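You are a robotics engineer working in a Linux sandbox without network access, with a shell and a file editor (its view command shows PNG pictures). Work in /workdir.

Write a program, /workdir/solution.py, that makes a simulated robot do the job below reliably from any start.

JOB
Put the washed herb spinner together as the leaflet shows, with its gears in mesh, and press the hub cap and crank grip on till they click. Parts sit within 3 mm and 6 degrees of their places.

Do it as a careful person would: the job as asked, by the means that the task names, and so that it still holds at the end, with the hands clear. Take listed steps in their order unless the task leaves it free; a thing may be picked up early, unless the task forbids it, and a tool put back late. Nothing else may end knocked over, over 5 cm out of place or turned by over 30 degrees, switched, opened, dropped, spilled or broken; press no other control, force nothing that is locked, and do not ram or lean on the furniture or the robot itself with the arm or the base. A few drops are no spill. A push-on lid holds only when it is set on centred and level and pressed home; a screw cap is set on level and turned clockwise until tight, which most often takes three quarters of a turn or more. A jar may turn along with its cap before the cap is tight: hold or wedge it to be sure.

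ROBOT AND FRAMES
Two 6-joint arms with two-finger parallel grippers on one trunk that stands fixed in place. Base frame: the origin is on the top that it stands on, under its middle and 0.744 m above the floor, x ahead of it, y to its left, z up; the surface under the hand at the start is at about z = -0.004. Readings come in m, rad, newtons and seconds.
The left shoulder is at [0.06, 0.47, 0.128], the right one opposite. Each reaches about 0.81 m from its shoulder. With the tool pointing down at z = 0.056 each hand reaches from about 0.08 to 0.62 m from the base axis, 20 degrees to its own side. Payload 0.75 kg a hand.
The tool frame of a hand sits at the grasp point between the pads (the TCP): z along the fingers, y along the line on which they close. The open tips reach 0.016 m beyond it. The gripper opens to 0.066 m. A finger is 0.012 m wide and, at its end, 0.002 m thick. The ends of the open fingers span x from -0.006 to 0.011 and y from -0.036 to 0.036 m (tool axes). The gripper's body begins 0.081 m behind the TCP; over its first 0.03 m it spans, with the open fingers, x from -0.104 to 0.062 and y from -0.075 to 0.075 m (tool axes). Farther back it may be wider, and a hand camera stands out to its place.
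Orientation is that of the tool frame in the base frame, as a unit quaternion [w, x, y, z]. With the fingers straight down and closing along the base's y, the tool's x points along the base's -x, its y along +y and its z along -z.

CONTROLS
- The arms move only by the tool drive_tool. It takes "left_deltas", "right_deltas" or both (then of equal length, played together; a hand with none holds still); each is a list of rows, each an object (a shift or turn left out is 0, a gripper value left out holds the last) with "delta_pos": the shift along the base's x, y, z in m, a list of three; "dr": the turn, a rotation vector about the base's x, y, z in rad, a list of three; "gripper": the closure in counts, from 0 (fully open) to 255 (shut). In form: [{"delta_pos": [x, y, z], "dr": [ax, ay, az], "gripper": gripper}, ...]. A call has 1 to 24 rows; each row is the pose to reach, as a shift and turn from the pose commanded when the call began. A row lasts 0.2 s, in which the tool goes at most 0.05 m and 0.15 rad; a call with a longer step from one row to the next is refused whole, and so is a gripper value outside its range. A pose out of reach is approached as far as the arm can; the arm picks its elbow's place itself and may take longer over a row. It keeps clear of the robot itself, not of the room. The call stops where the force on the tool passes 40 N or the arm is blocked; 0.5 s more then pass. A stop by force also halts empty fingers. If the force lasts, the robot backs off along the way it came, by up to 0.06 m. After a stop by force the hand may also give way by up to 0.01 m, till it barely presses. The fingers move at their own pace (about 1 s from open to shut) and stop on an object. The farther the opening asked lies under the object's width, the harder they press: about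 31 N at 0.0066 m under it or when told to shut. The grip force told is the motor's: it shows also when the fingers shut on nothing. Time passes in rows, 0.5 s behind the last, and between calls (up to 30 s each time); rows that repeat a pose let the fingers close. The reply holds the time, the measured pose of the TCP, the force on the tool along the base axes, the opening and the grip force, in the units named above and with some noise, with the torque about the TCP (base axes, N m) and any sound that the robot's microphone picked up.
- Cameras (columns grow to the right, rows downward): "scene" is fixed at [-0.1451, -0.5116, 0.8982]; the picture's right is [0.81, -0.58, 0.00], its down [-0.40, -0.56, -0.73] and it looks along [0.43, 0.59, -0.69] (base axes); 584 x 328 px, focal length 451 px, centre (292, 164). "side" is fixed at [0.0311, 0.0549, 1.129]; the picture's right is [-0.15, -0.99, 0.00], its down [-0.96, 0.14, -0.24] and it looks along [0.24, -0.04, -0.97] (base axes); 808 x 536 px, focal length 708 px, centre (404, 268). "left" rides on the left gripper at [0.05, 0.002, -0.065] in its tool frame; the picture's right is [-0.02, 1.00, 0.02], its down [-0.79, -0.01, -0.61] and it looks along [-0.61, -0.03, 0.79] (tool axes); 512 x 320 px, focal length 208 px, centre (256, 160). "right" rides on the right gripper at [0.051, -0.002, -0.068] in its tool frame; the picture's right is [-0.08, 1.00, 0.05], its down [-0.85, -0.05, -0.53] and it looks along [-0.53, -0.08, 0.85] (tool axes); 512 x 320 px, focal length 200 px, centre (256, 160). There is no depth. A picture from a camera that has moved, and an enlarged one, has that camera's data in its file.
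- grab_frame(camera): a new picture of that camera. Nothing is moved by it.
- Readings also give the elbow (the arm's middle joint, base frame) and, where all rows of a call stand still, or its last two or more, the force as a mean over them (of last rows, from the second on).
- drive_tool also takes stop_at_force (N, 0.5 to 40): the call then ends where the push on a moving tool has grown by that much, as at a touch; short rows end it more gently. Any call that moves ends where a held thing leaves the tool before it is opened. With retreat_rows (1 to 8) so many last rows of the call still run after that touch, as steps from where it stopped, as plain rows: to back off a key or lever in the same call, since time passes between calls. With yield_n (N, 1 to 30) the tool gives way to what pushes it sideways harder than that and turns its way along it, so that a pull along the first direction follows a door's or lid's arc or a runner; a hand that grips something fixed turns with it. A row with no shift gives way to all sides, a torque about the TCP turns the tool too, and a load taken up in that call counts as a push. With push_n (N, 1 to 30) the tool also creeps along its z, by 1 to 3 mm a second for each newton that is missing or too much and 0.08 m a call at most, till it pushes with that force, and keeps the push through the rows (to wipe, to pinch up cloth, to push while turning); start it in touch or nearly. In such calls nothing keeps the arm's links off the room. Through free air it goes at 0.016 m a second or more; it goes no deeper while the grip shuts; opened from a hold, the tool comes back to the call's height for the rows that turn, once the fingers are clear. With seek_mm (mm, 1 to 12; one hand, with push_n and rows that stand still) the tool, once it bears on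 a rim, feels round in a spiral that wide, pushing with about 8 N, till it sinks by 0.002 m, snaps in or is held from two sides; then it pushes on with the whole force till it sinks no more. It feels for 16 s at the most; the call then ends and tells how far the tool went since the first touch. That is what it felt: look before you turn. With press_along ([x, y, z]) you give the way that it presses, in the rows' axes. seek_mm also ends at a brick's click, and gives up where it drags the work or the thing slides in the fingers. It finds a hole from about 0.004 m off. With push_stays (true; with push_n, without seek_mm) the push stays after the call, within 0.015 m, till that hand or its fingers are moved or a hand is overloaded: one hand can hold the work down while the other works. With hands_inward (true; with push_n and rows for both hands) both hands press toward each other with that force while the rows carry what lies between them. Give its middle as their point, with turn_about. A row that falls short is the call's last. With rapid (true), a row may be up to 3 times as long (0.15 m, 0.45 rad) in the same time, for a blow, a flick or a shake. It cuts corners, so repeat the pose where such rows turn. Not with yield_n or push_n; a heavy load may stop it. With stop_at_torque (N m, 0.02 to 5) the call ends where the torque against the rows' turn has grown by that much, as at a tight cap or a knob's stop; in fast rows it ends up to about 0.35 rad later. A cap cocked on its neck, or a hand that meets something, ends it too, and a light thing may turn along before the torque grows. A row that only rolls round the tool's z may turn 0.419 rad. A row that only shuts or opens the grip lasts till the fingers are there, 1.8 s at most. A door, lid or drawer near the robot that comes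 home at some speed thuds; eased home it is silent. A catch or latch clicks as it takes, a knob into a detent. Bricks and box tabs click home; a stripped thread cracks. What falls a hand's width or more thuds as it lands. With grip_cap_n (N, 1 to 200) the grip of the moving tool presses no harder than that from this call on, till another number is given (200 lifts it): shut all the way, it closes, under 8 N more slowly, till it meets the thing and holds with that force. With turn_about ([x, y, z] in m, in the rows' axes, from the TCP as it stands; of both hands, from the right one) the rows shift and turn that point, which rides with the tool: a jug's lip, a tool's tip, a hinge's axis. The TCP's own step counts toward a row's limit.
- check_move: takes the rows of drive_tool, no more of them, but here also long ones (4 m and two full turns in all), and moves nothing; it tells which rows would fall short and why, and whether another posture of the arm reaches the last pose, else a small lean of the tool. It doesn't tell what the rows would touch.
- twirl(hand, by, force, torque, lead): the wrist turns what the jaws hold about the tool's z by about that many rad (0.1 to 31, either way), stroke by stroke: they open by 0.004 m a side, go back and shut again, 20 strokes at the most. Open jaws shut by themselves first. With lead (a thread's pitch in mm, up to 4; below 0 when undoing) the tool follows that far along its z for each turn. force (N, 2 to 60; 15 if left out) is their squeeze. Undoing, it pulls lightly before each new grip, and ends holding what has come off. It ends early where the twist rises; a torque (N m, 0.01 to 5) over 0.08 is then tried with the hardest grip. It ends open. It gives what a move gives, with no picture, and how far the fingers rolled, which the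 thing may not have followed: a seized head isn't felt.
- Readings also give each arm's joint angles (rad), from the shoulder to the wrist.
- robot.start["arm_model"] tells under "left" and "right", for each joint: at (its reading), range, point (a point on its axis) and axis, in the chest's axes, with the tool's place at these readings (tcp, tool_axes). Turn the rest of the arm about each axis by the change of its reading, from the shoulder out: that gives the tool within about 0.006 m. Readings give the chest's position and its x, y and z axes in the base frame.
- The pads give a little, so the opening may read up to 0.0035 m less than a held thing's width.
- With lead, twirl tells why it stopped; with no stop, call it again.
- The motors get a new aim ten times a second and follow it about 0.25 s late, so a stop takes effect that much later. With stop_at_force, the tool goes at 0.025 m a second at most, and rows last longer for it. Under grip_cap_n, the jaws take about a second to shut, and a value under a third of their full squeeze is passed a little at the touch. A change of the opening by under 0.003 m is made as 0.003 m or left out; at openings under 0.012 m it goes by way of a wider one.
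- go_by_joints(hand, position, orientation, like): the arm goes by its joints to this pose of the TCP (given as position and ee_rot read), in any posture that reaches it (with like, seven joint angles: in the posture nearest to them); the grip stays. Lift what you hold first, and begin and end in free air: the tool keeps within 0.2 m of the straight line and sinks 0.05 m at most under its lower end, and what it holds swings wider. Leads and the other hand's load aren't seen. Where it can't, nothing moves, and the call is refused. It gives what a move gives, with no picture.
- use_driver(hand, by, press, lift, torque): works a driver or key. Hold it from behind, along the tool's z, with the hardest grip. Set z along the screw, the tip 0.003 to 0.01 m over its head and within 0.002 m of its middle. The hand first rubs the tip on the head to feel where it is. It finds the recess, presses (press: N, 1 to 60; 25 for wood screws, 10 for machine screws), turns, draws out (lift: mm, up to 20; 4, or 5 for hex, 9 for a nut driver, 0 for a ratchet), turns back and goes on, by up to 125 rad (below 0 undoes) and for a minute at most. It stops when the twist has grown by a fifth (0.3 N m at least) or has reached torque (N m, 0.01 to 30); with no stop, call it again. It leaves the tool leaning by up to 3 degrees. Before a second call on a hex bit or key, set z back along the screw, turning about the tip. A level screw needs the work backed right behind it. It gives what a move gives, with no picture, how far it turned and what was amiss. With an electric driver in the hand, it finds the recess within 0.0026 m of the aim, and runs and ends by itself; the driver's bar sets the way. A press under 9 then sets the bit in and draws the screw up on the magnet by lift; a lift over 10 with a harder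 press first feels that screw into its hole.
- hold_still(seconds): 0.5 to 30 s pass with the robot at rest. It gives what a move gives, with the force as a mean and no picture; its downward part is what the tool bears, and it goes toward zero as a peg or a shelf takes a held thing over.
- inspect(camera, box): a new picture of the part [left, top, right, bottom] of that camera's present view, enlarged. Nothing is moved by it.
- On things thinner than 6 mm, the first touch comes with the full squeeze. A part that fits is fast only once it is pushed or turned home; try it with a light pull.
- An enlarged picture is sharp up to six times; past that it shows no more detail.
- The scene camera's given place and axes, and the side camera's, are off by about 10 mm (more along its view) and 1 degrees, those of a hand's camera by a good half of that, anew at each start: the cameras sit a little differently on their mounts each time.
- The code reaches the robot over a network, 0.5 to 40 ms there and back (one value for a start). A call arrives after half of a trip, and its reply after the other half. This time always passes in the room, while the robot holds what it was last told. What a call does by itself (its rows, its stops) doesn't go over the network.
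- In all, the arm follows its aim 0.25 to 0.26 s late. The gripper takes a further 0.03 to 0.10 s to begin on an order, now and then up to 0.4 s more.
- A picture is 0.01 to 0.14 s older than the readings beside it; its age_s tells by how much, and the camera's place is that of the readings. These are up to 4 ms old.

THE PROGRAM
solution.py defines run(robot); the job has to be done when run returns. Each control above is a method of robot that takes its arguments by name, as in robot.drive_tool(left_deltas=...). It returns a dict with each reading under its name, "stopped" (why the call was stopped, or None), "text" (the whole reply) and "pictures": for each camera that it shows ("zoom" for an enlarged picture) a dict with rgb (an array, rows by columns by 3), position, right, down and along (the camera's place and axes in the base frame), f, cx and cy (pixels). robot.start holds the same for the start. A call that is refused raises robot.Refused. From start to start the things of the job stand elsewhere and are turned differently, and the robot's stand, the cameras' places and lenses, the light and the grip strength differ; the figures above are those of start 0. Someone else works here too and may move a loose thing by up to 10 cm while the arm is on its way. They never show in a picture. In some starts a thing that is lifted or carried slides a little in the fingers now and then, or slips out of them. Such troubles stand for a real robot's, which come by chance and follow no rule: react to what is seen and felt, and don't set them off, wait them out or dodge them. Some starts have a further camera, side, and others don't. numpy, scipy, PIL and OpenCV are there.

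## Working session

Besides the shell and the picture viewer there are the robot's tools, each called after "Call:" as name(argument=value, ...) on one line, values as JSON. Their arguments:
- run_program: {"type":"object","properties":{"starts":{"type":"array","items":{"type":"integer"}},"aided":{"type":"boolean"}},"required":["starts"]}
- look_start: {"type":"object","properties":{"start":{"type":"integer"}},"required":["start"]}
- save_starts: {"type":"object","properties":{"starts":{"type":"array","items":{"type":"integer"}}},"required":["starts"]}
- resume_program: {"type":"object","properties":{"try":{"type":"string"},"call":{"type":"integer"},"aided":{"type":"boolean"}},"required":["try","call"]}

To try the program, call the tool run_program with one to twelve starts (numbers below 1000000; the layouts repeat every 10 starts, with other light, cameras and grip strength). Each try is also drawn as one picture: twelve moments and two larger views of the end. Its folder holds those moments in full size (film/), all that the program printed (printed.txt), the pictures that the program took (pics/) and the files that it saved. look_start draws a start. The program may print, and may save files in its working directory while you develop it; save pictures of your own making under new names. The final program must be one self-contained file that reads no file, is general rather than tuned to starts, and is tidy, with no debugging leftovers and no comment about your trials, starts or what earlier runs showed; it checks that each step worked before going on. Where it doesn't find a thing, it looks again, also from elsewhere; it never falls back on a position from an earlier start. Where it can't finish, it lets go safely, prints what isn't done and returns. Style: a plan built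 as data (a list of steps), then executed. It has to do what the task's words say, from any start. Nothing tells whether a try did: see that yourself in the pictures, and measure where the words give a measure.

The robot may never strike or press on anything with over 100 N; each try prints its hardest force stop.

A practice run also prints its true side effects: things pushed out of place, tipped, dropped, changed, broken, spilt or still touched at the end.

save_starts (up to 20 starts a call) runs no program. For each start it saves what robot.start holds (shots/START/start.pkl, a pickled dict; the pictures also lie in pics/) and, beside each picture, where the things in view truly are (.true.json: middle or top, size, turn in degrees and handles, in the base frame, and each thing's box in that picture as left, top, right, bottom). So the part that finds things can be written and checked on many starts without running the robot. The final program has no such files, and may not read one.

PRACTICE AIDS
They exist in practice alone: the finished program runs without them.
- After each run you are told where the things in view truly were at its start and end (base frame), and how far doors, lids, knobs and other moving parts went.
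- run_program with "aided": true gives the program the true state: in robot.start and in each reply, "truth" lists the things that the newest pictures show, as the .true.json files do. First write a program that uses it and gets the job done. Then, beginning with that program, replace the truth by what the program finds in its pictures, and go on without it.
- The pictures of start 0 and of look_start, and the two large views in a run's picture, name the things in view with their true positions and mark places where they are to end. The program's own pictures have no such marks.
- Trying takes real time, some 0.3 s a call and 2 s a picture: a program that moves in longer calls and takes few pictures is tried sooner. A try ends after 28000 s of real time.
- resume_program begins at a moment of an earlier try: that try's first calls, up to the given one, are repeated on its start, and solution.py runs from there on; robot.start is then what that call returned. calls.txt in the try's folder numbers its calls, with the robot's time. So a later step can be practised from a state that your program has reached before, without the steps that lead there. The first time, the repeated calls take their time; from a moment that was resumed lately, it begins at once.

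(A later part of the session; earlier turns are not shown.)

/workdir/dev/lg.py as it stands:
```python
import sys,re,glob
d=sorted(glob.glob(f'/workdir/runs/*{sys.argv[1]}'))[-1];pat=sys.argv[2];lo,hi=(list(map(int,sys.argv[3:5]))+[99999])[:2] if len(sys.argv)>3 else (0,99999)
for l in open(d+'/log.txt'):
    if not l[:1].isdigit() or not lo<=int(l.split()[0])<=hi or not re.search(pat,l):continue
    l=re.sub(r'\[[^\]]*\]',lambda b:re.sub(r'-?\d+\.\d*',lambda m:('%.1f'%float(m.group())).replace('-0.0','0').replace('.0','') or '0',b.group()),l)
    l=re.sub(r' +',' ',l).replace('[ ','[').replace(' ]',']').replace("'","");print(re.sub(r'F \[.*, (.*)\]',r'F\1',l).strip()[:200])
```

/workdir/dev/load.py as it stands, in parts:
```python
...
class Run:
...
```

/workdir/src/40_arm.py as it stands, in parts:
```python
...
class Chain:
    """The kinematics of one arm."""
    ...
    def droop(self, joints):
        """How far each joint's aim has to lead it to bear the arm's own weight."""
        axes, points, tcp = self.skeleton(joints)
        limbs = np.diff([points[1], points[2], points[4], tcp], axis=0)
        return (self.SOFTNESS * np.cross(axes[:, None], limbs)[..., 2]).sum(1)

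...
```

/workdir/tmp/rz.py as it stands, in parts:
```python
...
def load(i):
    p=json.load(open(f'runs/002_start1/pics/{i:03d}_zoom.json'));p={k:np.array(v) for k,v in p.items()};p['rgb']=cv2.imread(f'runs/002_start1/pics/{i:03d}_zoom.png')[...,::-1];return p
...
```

```bash
cd /workdir && python dev/lg.py 013_start23 'ERR|STUCK|TEXT|\d grip ' | sed 's/ERR //; s/tilt //; s/spin //'; python dev/lg.py 013_start23 move | tail -1
```

```text
252 grip 17.9 18.9 33.1
264 pinion [1.4 -4.8 48.2] [-2.5 1.6] 1.31 F2.8
268 pinion [0.1 0.3 24.1] [-0.2 0] -0.43 F1.5
272 pinion [0.2 -2 19.7] [0.1 0.5] -2.51 F3.6
276 pinion [-0.2 0.6 18.2] [-0.4 -0.9] -0.04 F0.7
280 pinion [-1.4 0.6 18.3] [0.2 -1.6] -1.98 F0.3
284 pinion [0.1 0.3 19] [-0.5 -2.2] -1.14 F1
289 pinion [1.4 0.1 16.3] [-0.6 -2.3] -1.17 F4
293 pinion [1 -0.4 15.2] [0.3 -2.3] -1.38 F11.3
293 STUCK
297 pinion [0.5 -0.3 15.5] [1.8 -3.3] -3.76 F-0.7
303 pinion [1 -0.6 15.5] [2.9 -2.7] -13.57 F-4.3
317 grip 12.2 13.5 33.0
329 idler [-1.1 -1 36.8] [0.1 -0.2] 1.98 F3.1
333 idler [0.4 -0.1 22] [-0.1 0.2] 0.12 F3.5
337 idler [-0.4 0.8 14.6] [-0.1 0.3] -0.18 F2.9
341 idler [-0.4 0.9 14.1] [-0.1 0.3] 0.05 F-1.8
345 idler [-0.5 0.9 14.2] [0 0.1] 0.11 F-2.2
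349 idler [0.3 -1 14.3] [-0.2 0.6] -0.04 F-0.8
353 idler [-0.2 0.3 14.3] [-0.1 0.3] 0.03 F-0.3
358 idler [-0.3 0.3 6.9] [0.6 -0.2] 0.18 F-1.2
362 idler [0.2 -0.4 3.3] [0.3 0.1] 0.42 F4.1
366 idler [0.2 -0.4 0.6] [0.2 0.1] 0.37 F3.8
370 idler [0.1 -0.5 0] [-0.2 0.1] 1.34 F1.2
376 idler [0.7 -0.6 -0.2] [-0.3 0.1] 1.68 F-2.6
394 grip 12.2 13.5 33.0
407 idler [0.2 1.4 38.3] [0.1 0.1] -1.57 F3.1
411 idler [0.3 -0.9 21.8] [0 0.1] -0.03 F2.1
415 idler [-0.3 -0.7 14.1] [0.5 0.8] 1.09 F3.3
419 idler [-0.3 0.8 13.7] [-0.2 -0.2] -0.71 F-0.9
423 idler [-0.6 0.6 13.9] [0.2 -0.1] -0.08 F-0.1
427 idler [1 -0.5 14] [0.1 0] -0.15 F-0.6
431 idler [-0.4 -0.5 14] [0.2 0.3] 0.37 F-1.4
435 idler [-0.1 0.1 13.9] [0.3 0] -0.25 F0.5
440 idler [0.7 -0.4 10.7] [0.1 -0.3] -0.13 F1.6
444 idler [0 -0.1 2.7] [1 -0.4] 0.0 F1.6
448 idler [0.1 -0.1 1.7] [0.9 -0.9] 0.01 F2.8
452 idler [0.3 -0.2 0.3] [0.8 -0.9] -0.12 F3.3
456 idler [-0.4 0.2 -0.1] [0 0.1] -0.7 F0.6
462 idler [0 0.3 0.4] [0 0.1] -0.82 F-3.6
479 grip 12.2 13.5 32.9
491 idler [-1.2 -0.3 38.1] [-0.1 -0.2] -0.64 F3.1
495 idler [0.5 -0.8 19.8] [-0.5 -0.7] -0.62 F2.7
499 idler [0.3 0.5 16] [0.4 0.7] 2.82 F1.6
503 idler [-0.5 -0.2 14.2] [0.6 0.3] -0.02 F-0.9
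507 idler [-0.3 0.2 14.1] [0.7 0.8] 0.5 F0.1
511 idler [-0.3 0.3 14.2] [0.7 0.3] -0.33 F-0.4
515 idler [-0.1 0 14] [0.6 0.9] 0.46 F-0.8
520 idler [0.5 0.5 12.6] [0.9 0.5] 0.4 F5.8
520 STUCK
524 idler [0.3 0.9 0.1] [0 0.1] 0.25 F-0.1
530 idler [0.8 0.6 0.5] [-0.1 0.3] 0.6 F-3.7
547 grip 11.0 9.64 33.0
559 crank wheel [-0.3 0.7 43.9] [-0.4 0.2] 0.0 F3.4
563 crank wheel [-0.1 -0.8 22.8] [0.1 0.1] 0.0 F2.5
567 crank wheel [-0.6 -0.1 16.4] [0.1 0.1] 0.0 F2.2
571 crank wheel [0.5 0.6 16.6] [-0.1 -0.1] 0.0 F-1
575 crank wheel [0.5 0.7 16.6] [-0.1 -0.1] 0.0 F-0.4
579 crank wheel [-0.2 -0.8 16.3] [0.1 0.2] 0.0 F-1.6
583 crank wheel [-1.7 0.1 16.2] [0.4 -0.1] 0.0 F-1.7
587 crank wheel [-0.7 -0.4 16.3] [0.2 0.1] 0.0 F-0.8
592 crank wheel [1 -0.6 13.2] [0.1 -0.1] 0.0 F0.9
596 crank wheel [0 0.5 7.4] [0.1 -0.2] 0.0 F2.2
600 crank wheel [0.5 0.1 2.4] [0.2 -0.2] 0.0 F2.1
604 crank wheel [0.3 0.3 0.1] [0.1 -0.2] 0.0 F2.5
608 crank wheel [0.3 0.4 -1.1] [0.3 -0.1] 0.0 F2
614 crank wheel [0.7 0.2 -1.3] [0.2 0] 0.0 F-4.5
631 grip 20.1 21.22 33.1
643 hub cap [0.9 -1.8 35.8] [-0.3 0.4] 0.0 F2.9
647 hub cap [-0.4 -0.2 19.6] [0 0.2] 0.0 F3.1
651 hub cap [-0.2 0.8 9] [-0.1 -0.1] 0.0 F3.8
655 hub cap [-0.2 0.3 9] [-0.1 -0.1] 0.0 F-0.1
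660 hub cap [-0.2 0.3 3.2] [0.5 -0.4] 0.0 F0
664 hub cap [0.2 0.1 2.4] [0.4 -0.5] 0.0 F2.6
668 hub cap [0.1 0.1 2.3] [0.5 -0.5] 0.0 F5.2
672 hub cap [0.5 -0.1 2.1] [0.5 -0.5] 0.0 F12.1
673 TEXT heard: snap
676 hub cap [0.3 -0.4 1.4] [0.7 -0.6] 0.0 F13.5
680 hub cap [0.3 -0.4 1.4] [0.7 -0.7] 0.0 F17.1
684 hub cap [0.3 -0.5 1.5] [0.7 -0.6] 0.0 F20.2
688 hub cap [0.3 -0.2 1.3] [0.8 -0.3] 0.0 F20
692 hub cap [0.3 -0.2 1.4] [0.7 -0.4] 0.0 F24.1
696 hub cap [0.3 -0.2 1.4] [0.6 -0.3] 0.0 F26.5
700 hub cap [0.3 -0.2 1.4] [0.7 -0.4] 0.0 F27.5
704 hub cap [0.3 -0.2 1.4] [0.7 -0.4] 0.0 F32.3
709 hub cap [-1.2 -0.5 1.3] [-0.2 -0.1] 0.0 F-1.2
715 hub cap [-1.6 -0.1 0.5] [-0.2 -0.1] 0.0 F-3.8
732 grip 19.0 20.25 33.1
744 crank grip [1.2 -1.1 42.6] [0.1 -0.1] 0.0 F4.2
748 crank grip [-0.1 1.4 26.6] [0.1 -0.1] 0.0 F3.5
752 crank grip [0.4 0.7 20.1] [-0.3 0.2] 0.0 F2.3
756 crank grip [0 0.8 18.3] [0.1 -0.1] 0.0 F0.6
760 crank grip [-1.6 0.4 18.3] [0.2 0.1] 0.0 F-1.5
764 crank grip [0.4 -0.8 18.4] [0 0.3] 0.0 F-1
768 crank grip [0.5 -0.9 18.2] [-0.1 0.3] 0.0 F-0.4
772 crank grip [1.5 0.2 18.3] [-0.4 0.1] 0.0 F-0.1
777 crank grip [0.6 0.1 14.6] [0.4 -0.3] 0.0 F0.9
781 crank grip [0.6 0.1 14.6] [0.4 -0.3] 0.0 F5.6
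785 crank grip [0.2 0 8.8] [1.4 -1] 0.0 F1.9
789 crank grip [0.6 -0.3 6.2] [1.6 -1.3] 0.0 F2.8
793 crank grip [0.4 -0.1 2.3] [2 -1.6] 0.0 F2.3
797 crank grip [0.5 -0.2 1.5] [2.1 -1.7] 0.0 F3.9
801 crank grip [0.5 -0.2 1.2] [2.1 -1.7] 0.0 F7.2
805 crank grip [0.4 -0.2 1] [2.5 -1.9] 0.0 F10.9
809 crank grip [0.5 -0.2 1] [2.2 -2.1] 0.0 F15.5
810 TEXT heard: snap
813 crank grip [0.9 -0.7 0.1] [0.3 -0.6] 0.0 F18.3
817 crank grip [0.9 -0.7 0.1] [0.3 -0.6] 0.0 F19.2
821 crank grip [0.9 -0.7 0.1] [0.3 -0.6] 0.0 F22.9
826 crank grip [0.3 -0.4 0.3] [-0.2 -0.1] 0.0 F-2.4
832 crank grip [0 -0.4 0.6] [-0.2 0] 0.0 F0
829 move left [0 0 30 0 0 0] miss [0.5 -0.4 1 -0.1 -0.1 0] W [3.8 11.2 7.6 0.1 0.3 2.8]
```

```bash
cd /workdir
cat > tmp/k.py <<'EOF'
exec(open('dev/load.py').read());r=Run('013_start23');c=Chain(pickle.load(open('/workdir/runs/009_start23/log.pkl','rb'))[0],'left')
np.set_printoptions(precision=1,formatter={'float':lambda x:'%5.1f'%x})
for a,b in zip(r.arm,r.arm[1:]):
    if 330<=b['n']<=364 or 412<=b['n']<=442 or 564<=b['n']<=590:
        print(b['n'],'cmd',(b['aim']-a['aim'])[:5]*1e3,'read',(b['q']-a['q'])[:5]*1e3,'lag',(b['aim']-b['q']-c.droop(b['q']))*1e3)
EOF
python tmp/k.py
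```

```text
330 cmd [ -4.7   9.6  37.3   2.6 -51.5] read [ -5.0   9.0  40.0   2.0 -56.0] lag [ -6.2   5.6   6.6   1.7  -1.2   4.1]
334 cmd [  9.3   7.6  13.6  -3.4 -17.6] read [  0.0   3.0  19.0  -2.0 -21.0] lag [  3.1  10.2   1.1   0.3   2.2   4.4]
338 cmd [ -3.9  -8.9  -7.6   3.0  -3.6] read [  0.0   0.0   2.0   0.0  -1.0] lag [ -0.8   1.3  -8.5   3.3  -0.4  -2.3]
342 cmd [  0.0  -0.0  -0.0   1.9  -4.0] read [  0.0   0.0   0.0   0.0   0.0] lag [ -0.8   1.2  -8.5   5.2  -4.5   1.5]
346 cmd [  0.0  -0.0  -0.0   1.9  -4.3] read [  0.0   0.0  -2.0   5.0  -7.0] lag [ -0.8   1.2  -6.5   2.1  -1.7   4.3]
350 cmd [  0.0   0.0   0.0  -3.7   7.6] read [  0.0   0.0   0.0  -3.0   5.0] lag [ -0.8   1.2  -6.5   1.4   0.8   0.9]
355 cmd [  0.0  21.1   0.1   0.5  -5.4] read [  0.0  19.0   0.0   0.0  -4.0] lag [ -0.8   3.4  -6.5   1.9  -0.6   0.9]
359 cmd [  0.0   5.2  17.6   0.0 -15.0] read [  0.0   2.0   9.0   0.0 -15.0] lag [ -0.8   6.6   2.1   2.0  -0.6   0.9]
363 cmd [  0.0   3.5   6.5   0.0 -10.0] read [  0.0   2.0   7.0   0.0 -11.0] lag [ -0.8   8.0   1.6   2.0   0.4   0.8]
412 cmd [ -8.5   5.0  16.8  -1.9 -20.4] read [  0.0   7.0  19.0  -2.0 -24.0] lag [ -6.1   3.3   7.7  -1.0   2.2  -4.5]
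416 cmd [  3.9  -9.4  -7.4  -3.9   4.1] read [  0.0   0.0   0.0  -4.0   5.0] lag [ -2.2  -6.1   0.2  -0.9   1.2   7.1]
420 cmd [  0.0  -0.0  -0.0   4.7  -6.2] read [  0.0   0.0   0.0   0.0   0.0] lag [ -2.2  -6.1   0.2   3.8  -5.0  -2.6]
424 cmd [  0.0  -0.0  -0.0   0.9  -3.8] read [  0.0   0.0   0.0   2.0  -9.0] lag [ -2.2  -6.2   0.3   2.7   0.2  -4.4]
428 cmd [  0.0   0.0   0.0   0.7   7.2] read [  0.0   0.0   0.0   4.0   4.0] lag [ -2.2  -6.1   0.3  -0.6   3.4   1.8]
432 cmd [  0.0  -0.0  -0.0  -5.6  -1.3] read [  0.0   0.0   0.0  -4.0   0.0] lag [ -2.2  -6.1   0.3  -2.2   2.1   5.1]
437 cmd [  0.0  22.1   0.1   1.2  -2.9] read [  0.0   7.0   0.0  -2.0  -2.0] lag [ -2.2   9.0   0.3   1.0   1.2   0.6]
441 cmd [ -0.0   5.3  17.6  -0.0 -15.5] read [  0.0  12.0  14.0   0.0 -16.0] lag [ -2.2   2.3   3.8   1.0   1.6   0.7]
564 cmd [  4.2   3.3  16.0  -4.3 -19.2] read [  0.0   4.0  16.0   0.0 -17.0] lag [ -2.9   3.1   6.4  -2.3  -0.6   0.5]
568 cmd [  0.0  -9.8  -7.2  -2.3  -1.5] read [  0.0   0.0   0.0  -7.0  -2.0] lag [ -2.9  -6.7  -0.9   2.4  -0.1   1.1]
572 cmd [  0.0  -0.3  -0.0   4.3   1.9] read [  0.0   0.0   0.0   2.0   0.0] lag [ -2.9  -7.0  -0.9   4.8   1.9  -7.8]
576 cmd [  0.0  -0.3  -0.0   3.8  -0.2] read [  0.0   0.0   0.0   7.0  -2.0] lag [ -2.9  -7.3  -0.8   1.5   3.7  -1.7]
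580 cmd [  0.0   0.3   0.0  -3.9   3.8] read [  0.0   0.0   0.0   0.0   9.0] lag [ -2.9  -7.1  -0.9  -2.4  -1.6   7.0]
584 cmd [  0.0   0.3  -0.0  -4.4  -9.4] read [  0.0   0.0   0.0   0.0  -5.0] lag [ -2.9  -6.8  -0.9  -6.7  -6.0   6.1]
589 cmd [  0.0  22.9   0.1   0.4  -1.6] read [  0.0   8.0   0.0  -6.0  -7.0] lag [ -2.9   8.2  -0.8  -0.3  -0.6   2.2]
```

```bash
cd /workdir && ls -la . src dev && wc -l src/* dev/*.py && cat build.py && cat src/10_head.py src/20_shape.py src/25_parts.py
```

```text
.:
total 92
drwxr-xr-x  9 agent agent  4096 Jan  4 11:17 .
drwxr-xr-x 22 root  root   4096 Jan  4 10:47 ..
-rw-r--r--  1 agent agent   387 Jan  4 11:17 build.py
drwxr-xr-x  2 agent agent  4096 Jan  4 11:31 dev
drwxr-xr-x  2 agent agent  4096 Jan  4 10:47 pics
drwxr-xr-x 25 agent agent  4096 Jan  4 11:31 runs
drwxr-xr-x 22 agent agent  4096 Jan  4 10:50 shots
-rw-r--r--  1 agent agent 41384 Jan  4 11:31 solution.py
drwxr-xr-x  2 agent agent  4096 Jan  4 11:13 src
drwxr-xr-x  3 agent agent  4096 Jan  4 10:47 start0
drwxr-xr-x  2 agent agent  4096 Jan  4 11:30 tmp

dev:
total 68
drwxr-xr-x 2 agent agent 4096 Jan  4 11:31 .
drwxr-xr-x 9 agent agent 4096 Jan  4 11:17 ..
-rw-r--r-- 1 agent agent 2604 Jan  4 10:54 base.py
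-rw-r--r-- 1 agent agent 3361 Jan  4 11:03 calib.py
-rw-r--r-- 1 agent agent  559 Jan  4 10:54 e1.py
-rw-r--r-- 1 agent agent 1253 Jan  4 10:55 e2.py
-rw-r--r-- 1 agent agent  684 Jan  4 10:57 e3.py
-rw-r--r-- 1 agent agent 1810 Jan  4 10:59 e4.py
-rw-r--r-- 1 agent agent 1698 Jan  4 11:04 e5.py
-rw-r--r-- 1 agent agent 2441 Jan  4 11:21 hook.py
-rw-r--r-- 1 agent agent  581 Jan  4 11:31 lg.py
-rw-r--r-- 1 agent agent 2527 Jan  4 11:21 load.py
-rw-r--r-- 1 agent agent 1562 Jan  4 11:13 x1.py
-rw-r--r-- 1 agent agent 7044 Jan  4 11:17 x2.py
-rw-r--r-- 1 agent agent 7876 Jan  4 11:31 x3.py

src:
total 44
drwxr-xr-x 2 agent agent  4096 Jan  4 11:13 .
drwxr-xr-x 9 agent agent  4096 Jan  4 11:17 ..
-rw-r--r-- 1 agent agent  2121 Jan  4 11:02 10_head.py
-rw-r--r-- 1 agent agent  3352 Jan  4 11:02 20_shape.py
-rw-r--r-- 1 agent agent  3829 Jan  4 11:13 25_parts.py
-rw-r--r-- 1 agent agent 11002 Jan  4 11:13 30_view.py
-rw-r--r-- 1 agent agent 10763 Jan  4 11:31 40_arm.py
   80 src/10_head.py
   68 src/20_shape.py
   79 src/25_parts.py
  191 src/30_view.py
  210 src/40_arm.py
   53 dev/base.py
   42 dev/calib.py
   10 dev/e1.py
   22 dev/e2.py
   13 dev/e3.py
   33 dev/e4.py
   27 dev/e5.py
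   40 dev/hook.py
    6 dev/lg.py
   38 dev/load.py
   21 dev/x1.py
   96 dev/x2.py
  107 dev/x3.py
 1136 total
import glob,sys
args=sys.argv[1:]
text=''.join(open(f).read() for f in sorted(glob.glob('/workdir/src/*.py')))
if 'final' in args: text=''.join(l for l in text.splitlines(True) if not l.rstrip().endswith('#dbg')).rstrip()+'\n'
else: text+=''.join(open(f'/workdir/dev/{f}.py').read() for f in ['hook']+args)
compile(text,'solution.py','exec');open('/workdir/solution.py','w').write(text)
"""Puts the herb spinner together: basket, drive plate, lid, pinion, idlers, crank wheel, hub cap, crank grip.

Each part is found by its colour and then measured by fitting its known outline to the hand camera's
pictures. The held part and its seat are measured in the same view, so the arm's own errors cancel.
"""
from dataclasses import dataclass, field

import cv2
import numpy as np
from scipy import ndimage
from scipy.spatial.transform import Rotation

MM = 1e-3
DEG = np.pi / 180
UP = np.array([0.0, 0.0, 1.0])
norm, inv = np.linalg.norm, np.linalg.inv


# ---------------------------------------------------------------- geometry

def rot(vector):
    return Rotation.from_rotvec(np.array(vector, float)).as_matrix()


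def rot_z(angle):
    return rot(UP * angle)


def rotvec(matrix):
    return Rotation.from_matrix(matrix).as_rotvec()


def pose(rotation=None, position=None):
    result = np.eye(4)
    if rotation is not None:
        result[:3, :3] = rotation
    if position is not None:
        result[:3, 3] = position
    return result


def apply(frame, points):
    return np.asarray(points) @ frame[:3, :3].T + frame[:3, 3]


def shifted(frame, shift):
    return pose(frame[:3, :3], frame[:3, 3] + shift)


def nudged(frame, change):
    """The frame, shifted by change[:3] and turned about its own origin by change[3:]."""
    return pose(rot(change[3:6]) @ frame[:3, :3], frame[:3, 3] + change[:3])


def difference(goal, frame):
    return np.r_[goal[:3, 3] - frame[:3, 3], rotvec(goal[:3, :3] @ frame[:3, :3].T)]


def unit(vector):
    return vector / (norm(vector, axis=-1, keepdims=True) + 1e-12)


def swing(a, b):
    """The least turn that takes direction a to direction b, as a rotation vector."""
    axis = np.cross(a, b)
    return unit(axis) * np.arctan2(norm(axis), np.dot(a, b))


def wrap(angle, period=2 * np.pi):
    return (angle + period / 2) % period - period / 2


def bearing(vector):
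    return np.arctan2(vector[1], vector[0])


def polar(radius, angle, height=0.0):
    return np.stack(np.broadcast_arrays(radius * np.cos(angle), radius * np.sin(angle), height), -1)


# ---------------------------------------------------------------- shapes of the parts

class Shape:
    """A part's sharp edges and opaque faces, in mm about its own axis, from its foot up."""

    def __init__(self):
        self.points, self.tangents, self.tags = np.zeros((0, 3)), np.zeros((0, 3)), []
        self.faces, self.flanks = [], []

    def _add(self, points, tangents, tag):
        self.points = np.vstack([self.points, points])
        self.tangents = np.vstack([self.tangents, np.broadcast_to(tangents, points.shape)])
        self.tags += [tag] * len(points)

    def lathe(self, tag, profile, rims=(), flanks=(), at=(0.0, 0.0)):
        """Adds a turned body: its (radius, height) profile, and which corners and stretches show as edges."""
        for i in rims:
            radius, height = profile[i]
            count = 24 if radius < 5.8 else 56 if radius < 20 else 140
            angles = (np.arange(count) + 0.5) * 2 * np.pi / count
            self._add(polar(radius, angles, height) + [*at[:2], 0], polar(1, angles + np.pi / 2), tag)
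        faces = [(*at[:2], *a, *b) for a, b in zip(profile, profile[1:])]
        self.faces += faces
        self.flanks += [(faces[i], tag) for i in flanks]
        return self

    def line(self, tag, a, b, count):
        a, b = np.array(a, float), np.array(b, float)
        self._add(a + np.outer((np.arange(count) + 1) / (count + 1), b - a), unit(b - a), tag)
        return self

    def outline(self, eye):
        """Points, directions and tags of all edges, with the flanks' outlines as seen from eye."""
        points, tangents, tags = [self.points], [self.tangents], list(self.tags)
        shares = np.linspace(0.1, 0.9, 9)
        for (x, y, r0, z0, r1, z1), tag in self.flanks:
            toward = eye[:2] - (x, y)
            cosine = (r0 + (r1 - r0) * (eye[2] - z0) / (z1 - z0)) / (norm(toward) + 1e-9)
            if abs(cosine) < 0.95:
                for angle in bearing(toward) + np.array([-1, 1]) * np.arccos(cosine):
                    a, b = polar(r0, angle, z0), polar(r1, angle, z1)
                    points.append(a + np.outer(shares, b - a) + (x, y, 0))
                    tangents.append(np.tile(unit(b - a), (len(shares), 1)))
                    tags += [tag] * len(shares)
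        return np.vstack(points), np.vstack(tangents), np.array(tags)

    def hides(self, points, eye):
        """Which of the points a face of this shape hides from eye."""
        x, y, r0, z0, r1, z1 = np.array(self.faces, float).T
        ray = unit(eye - points)
        dx, dy, dz = ray.T[:, :, None]
        px, py, pz = points[:, :1] - x, points[:, 1:2] - y, points[:, 2:] - z0
        flat = z0 == z1
        rise = np.where(flat, 1.0, z1 - z0)
        slope = (r1 - r0) / rise
        with np.errstate(all="ignore"):
            t = -pz / dz
            radius = np.hypot(px + t * dx, py + t * dy)
            hit = flat & (t > 0.6) & ((radius - r0) * (radius - r1) < 0)
            level = r0 + slope * pz
            a = dx * dx + dy * dy - (slope * dz) ** 2
            b = px * dx + py * dy - level * slope * dz
            root = np.sqrt(b * b - a * (px * px + py * py - level * level))
            for t in ((-b - root) / a, (-b + root) / a):
                hit |= ~flat & (t > 0.6) & (np.abs((pz + t * dz) / rise - 0.5) < 0.5)
        return hit.any(1)


class Fingers(Shape):
    """The outline of both fingers as the hand's camera sees it, in mm in the tool frame."""
    EDGES = (((6.5, 0, 15), (-2, 0, 15), 10), ((-1.99, -0.23, 16), (-16.86, 3.93, -24), 24),
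             ((7.3, 0.78, 16), (10.84, 8.85, -2), 16))

    def __init__(self, opening):
        super().__init__()
        self.half = opening / MM / 2
        for side in (-1, 1):
            for a, b, count in self.EDGES:
                self.line("finger", self.place(a, side), self.place(b, side), count)

    def place(self, point, side):
        return np.add(point, (0, self.half, 0)) * (1, side, 1)

    def hides(self, points, eye):
        hidden = np.zeros(len(points), bool)
        for side in (-1, 1):
            inside = (side * points[:, 1] > self.half) | (points[:, 0] < 3)
            for a, b, _ in self.EDGES:
                normal = unit(np.cross(self.place(a, side) - eye, self.place(b, side) - eye))
                inside &= (points - eye) @ normal * np.sign((self.place((2, 2, 4), side) - eye) @ normal) > 0.01
            hidden |= inside
        return hidden


def add_hexagon(shape, radius, top, foot=None):
    corners = (np.arange(7) + 0.5) * 60 * DEG
    for a, b in zip(corners, corners[1:]):
        shape.line("hex", polar(radius, a, top), polar(radius, b, top), 6)
        if foot is not None:
            shape.line("hex", polar(radius, a, top), polar(radius, a, foot), 10)
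    return shape


def add_teeth(shape, count, root, tip):
    for angle in np.arange(count) * 2 * np.pi / count:
        turn = rot_z(angle)
        shape.line("teeth", turn @ (root, 0, 9), turn @ (tip, 0, 9), 3)
        for side in (-1, 1):
            shape.line("teeth", turn @ (tip, 0.4 * side, 1.5), turn @ (tip, 0.4 * side, 7.5), 2)
            shape.line("teeth", turn @ (root, 1.5 * side, 1.5), turn @ (tip, 0.4 * side, 1.5), 2)
    return shape


def lid_shape():
    shape = Shape().lathe("body", [(78.75, 3), (78.75, 15), (52.3, 15), (52.3, 27), (50.4, 27), (49, 25.4),
                                   (49, 15), (7.5, 15), (7.5, 12)], range(8))
    for angle in np.arange(3) * 120 * DEG:
        shape.lathe("pins", [(3, 15), (3, 28.2), (2.2, 29), (0, 29)], (0, 1, 2), (0,), polar(PIN_CIRCLE, angle))
    return shape


PIN_CIRCLE, CRANK_ARM = 27.0, 36.0
SHAPES = {
    "bowl": Shape().lathe("body", [(64.6, 2), (74.77, 82), (71.66, 82), (62, 4), (0, 4)], (1, 2), (0,))
                   .lathe("body", [(26, 4), (26, 9), (5, 9), (5, 14.5), (1.5, 18), (0, 18)], (1, 2, 3, 4), (2, 3)),
    "basket": Shape().lathe("body", [(54.8, 0), (63.75, 62), (60.7, 62), (51.9, 4), (5.5, 4), (5.5, 0)],
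                            range(5), (0,)),
    "drive plate": add_hexagon(
        Shape().lathe("body", [(63.8, 6), (63.8, 9), (7, 9)], (0, 1))
               .lathe("shaft", [(7, 9), (7, 21), (4.9, 21), (4.9, 39), (4, 39), (4, 54), (3, 55), (0, 55)],
                      (0, 1, 4, 5, 6), (0, 4)), 5.8, 39, 21),
    "lid": lid_shape(),
    "pinion": add_teeth(add_hexagon(
        Shape().lathe("body", [(9.78, 0), (9.78, 9), (9.78, 18), (6.3, 18), (6.3, 0)], (2,), (1,)), 6.1, 18),
        12, 9.78, 14),
    "idler": add_teeth(
        Shape().lathe("body", [(12.8, 0), (12.8, 9), (7, 9), (7, 18), (3.27, 18), (3.27, 0)], (1, 2, 3, 4), (2,)),
        15, 12.8, 17),
    "crank wheel": Shape().lathe("body", [(48.3, 1.7), (48.3, 23), (47.35, 24.1), (4.45, 24.1), (4.45, 20)],
                                 range(4), (0,))
                          .lathe("pins", [(6.5, 24.1), (6.5, 27), (5, 27), (5, 43), (4, 44), (0, 44)],
                                 range(5), (2,), (CRANK_ARM, 0)),
    "hub cap": Shape().lathe("body", [(11, 0), (11, 12), (9, 14), (0, 14)], range(3), (0,)),
    "crank grip": Shape().lathe("body", [(10.45, 0), (10.45, 25), (7.5, 28), (0, 28)], range(3), (0,)),
}
```

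```bash
cd /workdir && cat src/30_view.py
```

```text
# ---------------------------------------------------------------- measuring in pictures

class Picture:
    def __init__(self, data):
        self.rgb = cv2.GaussianBlur(np.asarray(data["rgb"], np.float32), (0, 0), 0.7)
        self.f, self.centre = float(data["f"]), np.array([data["cx"], data["cy"]], float) - 0.5
        self.size = np.array(self.rgb.shape[1::-1])
        axes = np.array([data["right"], data["down"], data["along"]]).T
        self.camera = pose(Rotation.from_matrix(axes).as_matrix(), data["position"])

    def project(self, local):
        return local[..., :2] / np.maximum(local[..., 2:], 1e-3) * self.f + self.centre

    def shows(self, pixels, margin=3):
        return ((pixels > margin) & (pixels < self.size - 1 - margin)).all(-1)

    def sample(self, pixels, image=None):
        pixels = np.asarray(pixels, np.float32)
        return cv2.remap(self.rgb if image is None else image, pixels[..., 0], pixels[..., 1],
                         cv2.INTER_LINEAR, borderMode=cv2.BORDER_REPLICATE)

    def edges_across(self, pixels, normals, reach):
        """Offsets (px) and strengths (0 to 1) of the clearest edges along each normal."""
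        steps = np.arange(-reach - 4, reach + 5)
        line = pixels[:, None] + steps[:, None] * normals[:, None]
        along = normals[:, None, ::-1] * (1, -1)
        colour = np.mean([self.sample(line + k * along) for k in (-2, -1, 0, 1, 2)], 0)
        slope = (colour[:, 2:] - colour[:, :-2]) / 2
        size = norm(slope, axis=-1)
        before, middle, after = size[:, 2:-4], size[:, 3:-3], size[:, 4:-2]
        sharp = np.minimum(middle, norm(slope[:, 3:-3] - (slope[:, :-6] + slope[:, 6:]) / 2, axis=-1))
        sharp = sharp / (1.0 + 0.008 * colour[:, 4:-4].mean(-1))
        strength = np.where((middle > before) & (middle >= after), sharp ** 2 / (sharp ** 2 + 2 * sharp + 1.5), 0)
        offset = steps[4:-4] + 0.5 * (before - after) / np.minimum(before - 2 * middle + after, -1e-6)
        best = np.argsort(-strength, 1)[:, :5]
        return np.take_along_axis(offset, best, 1), np.take_along_axis(strength, best, 1)


@dataclass
class Fit:
    pose: np.ndarray
    score: float = 0.0
    count: int = 0
    scores: dict = field(default_factory=dict)
    spread: np.ndarray = field(default_factory=lambda: np.eye(6))


class View:
    """The pictures taken from one place of a camera, and the fitting of shapes to them."""

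    def __init__(self, picture, camera, scale):
        self.pictures, self.camera, self.scale = [picture], camera, scale * MM
        self.screens, self.source = [], None

    def zoom(self, points, margin=0.0):
        """Adds an enlarged picture of the region that holds these points."""
        whole, local = self.pictures[0], self.local(np.atleast_2d(points))
        pixels, rim = whole.project(local), margin * whole.f / max(local[:, 2].min(), 0.03)
        low, high = np.clip(pixels.min(0) - rim, 0, whole.size), np.clip(pixels.max(0) + rim, 0, whole.size)
        share = max(((high - low) / whole.size).max(), 1 / 6)
        if share < 0.8 and (high > low).all():
            corner = np.clip((low + high - whole.size * share) / 2, 0, whole.size * (1 - share))
            self.pictures.append(Picture(self.source(np.r_[corner, corner + whole.size * share].round(2).tolist())))

    def screen(self, shape, frame, scale=None):
        """Declares a body that hides what lies behind it."""
        self.screens.append((shape, inv(frame), scale or self.scale))

    def hidden(self, points):
        hidden = np.zeros(len(points), bool)
        for shape, back, scale in self.screens:
            hidden |= shape.hides(apply(back, points) / scale, apply(back, self.camera[:3, 3]) / scale)
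        return hidden

    def local(self, points):
        return (points - self.camera[:3, 3]) @ self.camera[:3, :3]

    def outline(self, shape, frame, only=None):
        """The visible edge points of a shape at this pose, with their directions and tags."""
        eye = apply(inv(frame), self.camera[:3, 3]) / self.scale
        points, tangents, tags = shape.outline(eye)
        world = apply(frame, points * self.scale)
        keep = self.pictures[0].shows(self.pictures[0].project(self.local(world)))
        if only is not None:
            keep &= np.isin(tags, only)
        keep[keep] = ~shape.hides(points[keep], eye) & ~self.hidden(world[keep])
        return world[keep], tangents[keep] @ frame[:3, :3].T, tags[keep]

    def edges(self, points, tangents, reach):
        """For each point: the direction across its edge, the offsets (m) and strengths of edges seen there, and the blur."""
        local, heading = self.local(points), tangents @ self.camera[:3, :3]
        flat = local[:, :2] / local[:, 2:]
        normals = unit(heading[:, :2] - flat * heading[:, 2:])[:, ::-1] * (1, -1)
        across = np.c_[normals, -(normals * flat).sum(1)] @ self.camera[:3, :3].T
        offsets, strengths, blur = np.zeros((len(points), 5)), np.zeros((len(points), 5)), np.ones(len(points))
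        left = np.ones(len(points), bool)
        for picture in sorted(self.pictures, key=lambda p: -p.f):
            pixels = picture.project(local)
            mine = left & picture.shows(pixels)
            if mine.any():
                grain = local[mine, 2] / picture.f
                width = int(np.clip(reach / np.median(grain), 3, 60))
                found, strengths[mine] = picture.edges_across(pixels[mine], normals[mine], width)
                offsets[mine], blur[mine] = found * grain[:, None], np.hypot(0.55 * grain, 0.08 * MM)
                left &= ~mine
        return across, offsets, strengths, blur

    def support(self, shape, frame, only=None, slack=0.0):
        """How well the picture's edges bear out the shape at this pose, from 0 to 1."""
        points, tangents, _ = self.outline(shape, frame, only)
        if len(points) < 4:
            return 0.0
        _, offsets, strengths, blur = self.edges(points, tangents, 2 * slack)
        width = np.hypot(blur, slack)[:, None]
        return float((strengths * np.exp(-0.5 * (offsets / width) ** 2)).max(1).sum() / (len(points) + 6))

    def _settle(self, shape, frame, prior, stiffness, reach, only):
        """One round of fitting: edges are gathered once, and several starts are annealed onto them."""
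        points, tangents, tags = self.outline(shape, frame, only)
        if len(points) < 12:
            return Fit(frame)
        across, offsets, strengths, blur = self.edges(points, tangents, reach)
        slope = np.c_[across, np.cross(points - frame[:3, 3], across)]
        home = difference(prior, frame)
        loose = inv(slope.T @ slope / (len(points) * (reach / 6) ** 2) + stiffness)
        starts = 16 if reach > 1.2 * MM else 1
        change = np.random.default_rng(0).standard_normal((starts, 6)) @ np.linalg.cholesky(loose).T
        change[0] = 0
        for share in np.r_[np.geomspace(0.3, 0.02, 10), 0, 0, 0]:
            width = np.hypot(blur, reach * share)
            miss = offsets - (change @ slope.T)[..., None]
            pull = strengths * np.exp(-0.5 * (miss / width[:, None]) ** 2)
            nearest = pull.argmax(-1)[..., None]
            weight = np.take_along_axis(pull, nearest, -1)[..., 0]
            weighted = slope.T * (weight / width ** 2)[:, None]
            hessian = weighted @ slope + stiffness
            push = weighted @ np.take_along_axis(miss, nearest, -1) + ((home - change) @ stiffness)[..., None]
            change = change + np.linalg.solve(hessian, push)[..., 0]
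        strain = (((change - home) @ stiffness) * (change - home)).sum(1)
        best = np.argmax(weight.sum(1) - strain / 2)
        scores = {tag: float(weight[best, tags == tag].mean()) for tag in set(tags.tolist())}
        return Fit(nudged(frame, change[best]), float(weight[best].mean()), len(points), scores, inv(hessian[best]))

    def fit(self, shape, guess, shift, tilt, spin=0.01 * DEG, only=None, reach=None):
        """Fits a shape's pose, given a guess and its likely errors in place, tilt and turn about its axis."""
        axes = guess[:3, :3]
        stiffness = np.zeros((6, 6))
        stiffness[:3, :3] = axes @ np.diag(np.ones(3) / np.square(shift)) @ axes.T
        stiffness[3:, 3:] = axes @ np.diag(1 / np.square([tilt, tilt, spin])) @ axes.T
        result, reach = Fit(guess), reach or min(2.5 * np.max(shift), 8 * MM)
        for width in (reach, reach / 2, min(reach / 4, 1.1 * MM), 0.4 * MM):
            result = self._settle(shape, result.pose, guess, stiffness, width, only)
        return result

    def search(self, shape, guess, radius, depth, only=None):
        """The pose, shifted across and along the line of sight, at which the shape's edges match best."""
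        points, tangents, _ = self.outline(shape, guess, only)
        if len(points) < 12:
            return guess
        thin = slice(None, None, len(points) // 200 + 1)
        local, heading = self.local(points[thin]), tangents[thin] @ self.camera[:3, :3]
        picture = max((p for p in self.pictures if p.shows(p.project(local)).mean() > 0.8), key=lambda p: p.f)
        ray = unit(local.mean(0))
        step = max(radius / 14, 0.8 * norm(local.mean(0)) / picture.f)
        heading = heading[:, :2] - local[:, :2] / local[:, 2:] * heading[:, 2:]
        bins = np.round((np.arctan2(heading[:, 1], heading[:, 0]) / np.pi + 0.5) * 6).astype(int) % 6
        maps = self._edge_maps(picture, 0.7 * step * picture.f / np.median(local[:, 2]))
        side = unit(np.cross(ray, (0, 1, 0)))
        across, along = np.arange(-radius, radius + step / 2, step), np.linspace(-depth, depth, 7)
        shifts = np.stack(np.meshgrid(across, across, along), -1).reshape(-1, 3) @ [side, np.cross(ray, side), ray]
        pixels = np.clip(np.round(picture.project(local + shifts[:, None])), 0, picture.size - 1).astype(int)
        best = maps[bins, pixels[..., 1], pixels[..., 0]].sum(1).argmax()
        return shifted(guess, self.camera[:3, :3] @ shifts[best])

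    @staticmethod
    def _edge_maps(picture, blur):
        fine = picture.rgb - cv2.GaussianBlur(picture.rgb, (0, 0), 3)
        dx, dy = cv2.Sobel(fine, -1, 1, 0) / 8, cv2.Sobel(fine, -1, 0, 1) / 8
        floor = 1.5 + 0.02 * picture.rgb.mean(-1)
        sizes = np.array([norm(dx * np.cos(a) + dy * np.sin(a), axis=-1) for a in np.arange(6) * np.pi / 6])
        maps = (sizes - sizes.mean(0)) / (sizes.max(0) + floor)
        maps[:, [0, -1]], maps[:, :, [0, -1]] = 0, 0
        return np.array([cv2.GaussianBlur(m, (0, 0), max(blur, 0.6)) for m in maps])

    def spin(self, shape, frame, tag, period, steps, slack):
        """The pose, turned about its axis, at which the tagged edges match best, and by what lead."""
        angles = (np.arange(steps) / steps - 0.5) * period
        scores = np.array([self.support(shape, frame @ pose(rot_z(a)), [tag], slack) for a in angles])
        return frame @ pose(rot_z(angles[scores.argmax()])), float(scores.max() - np.median(scores))
```

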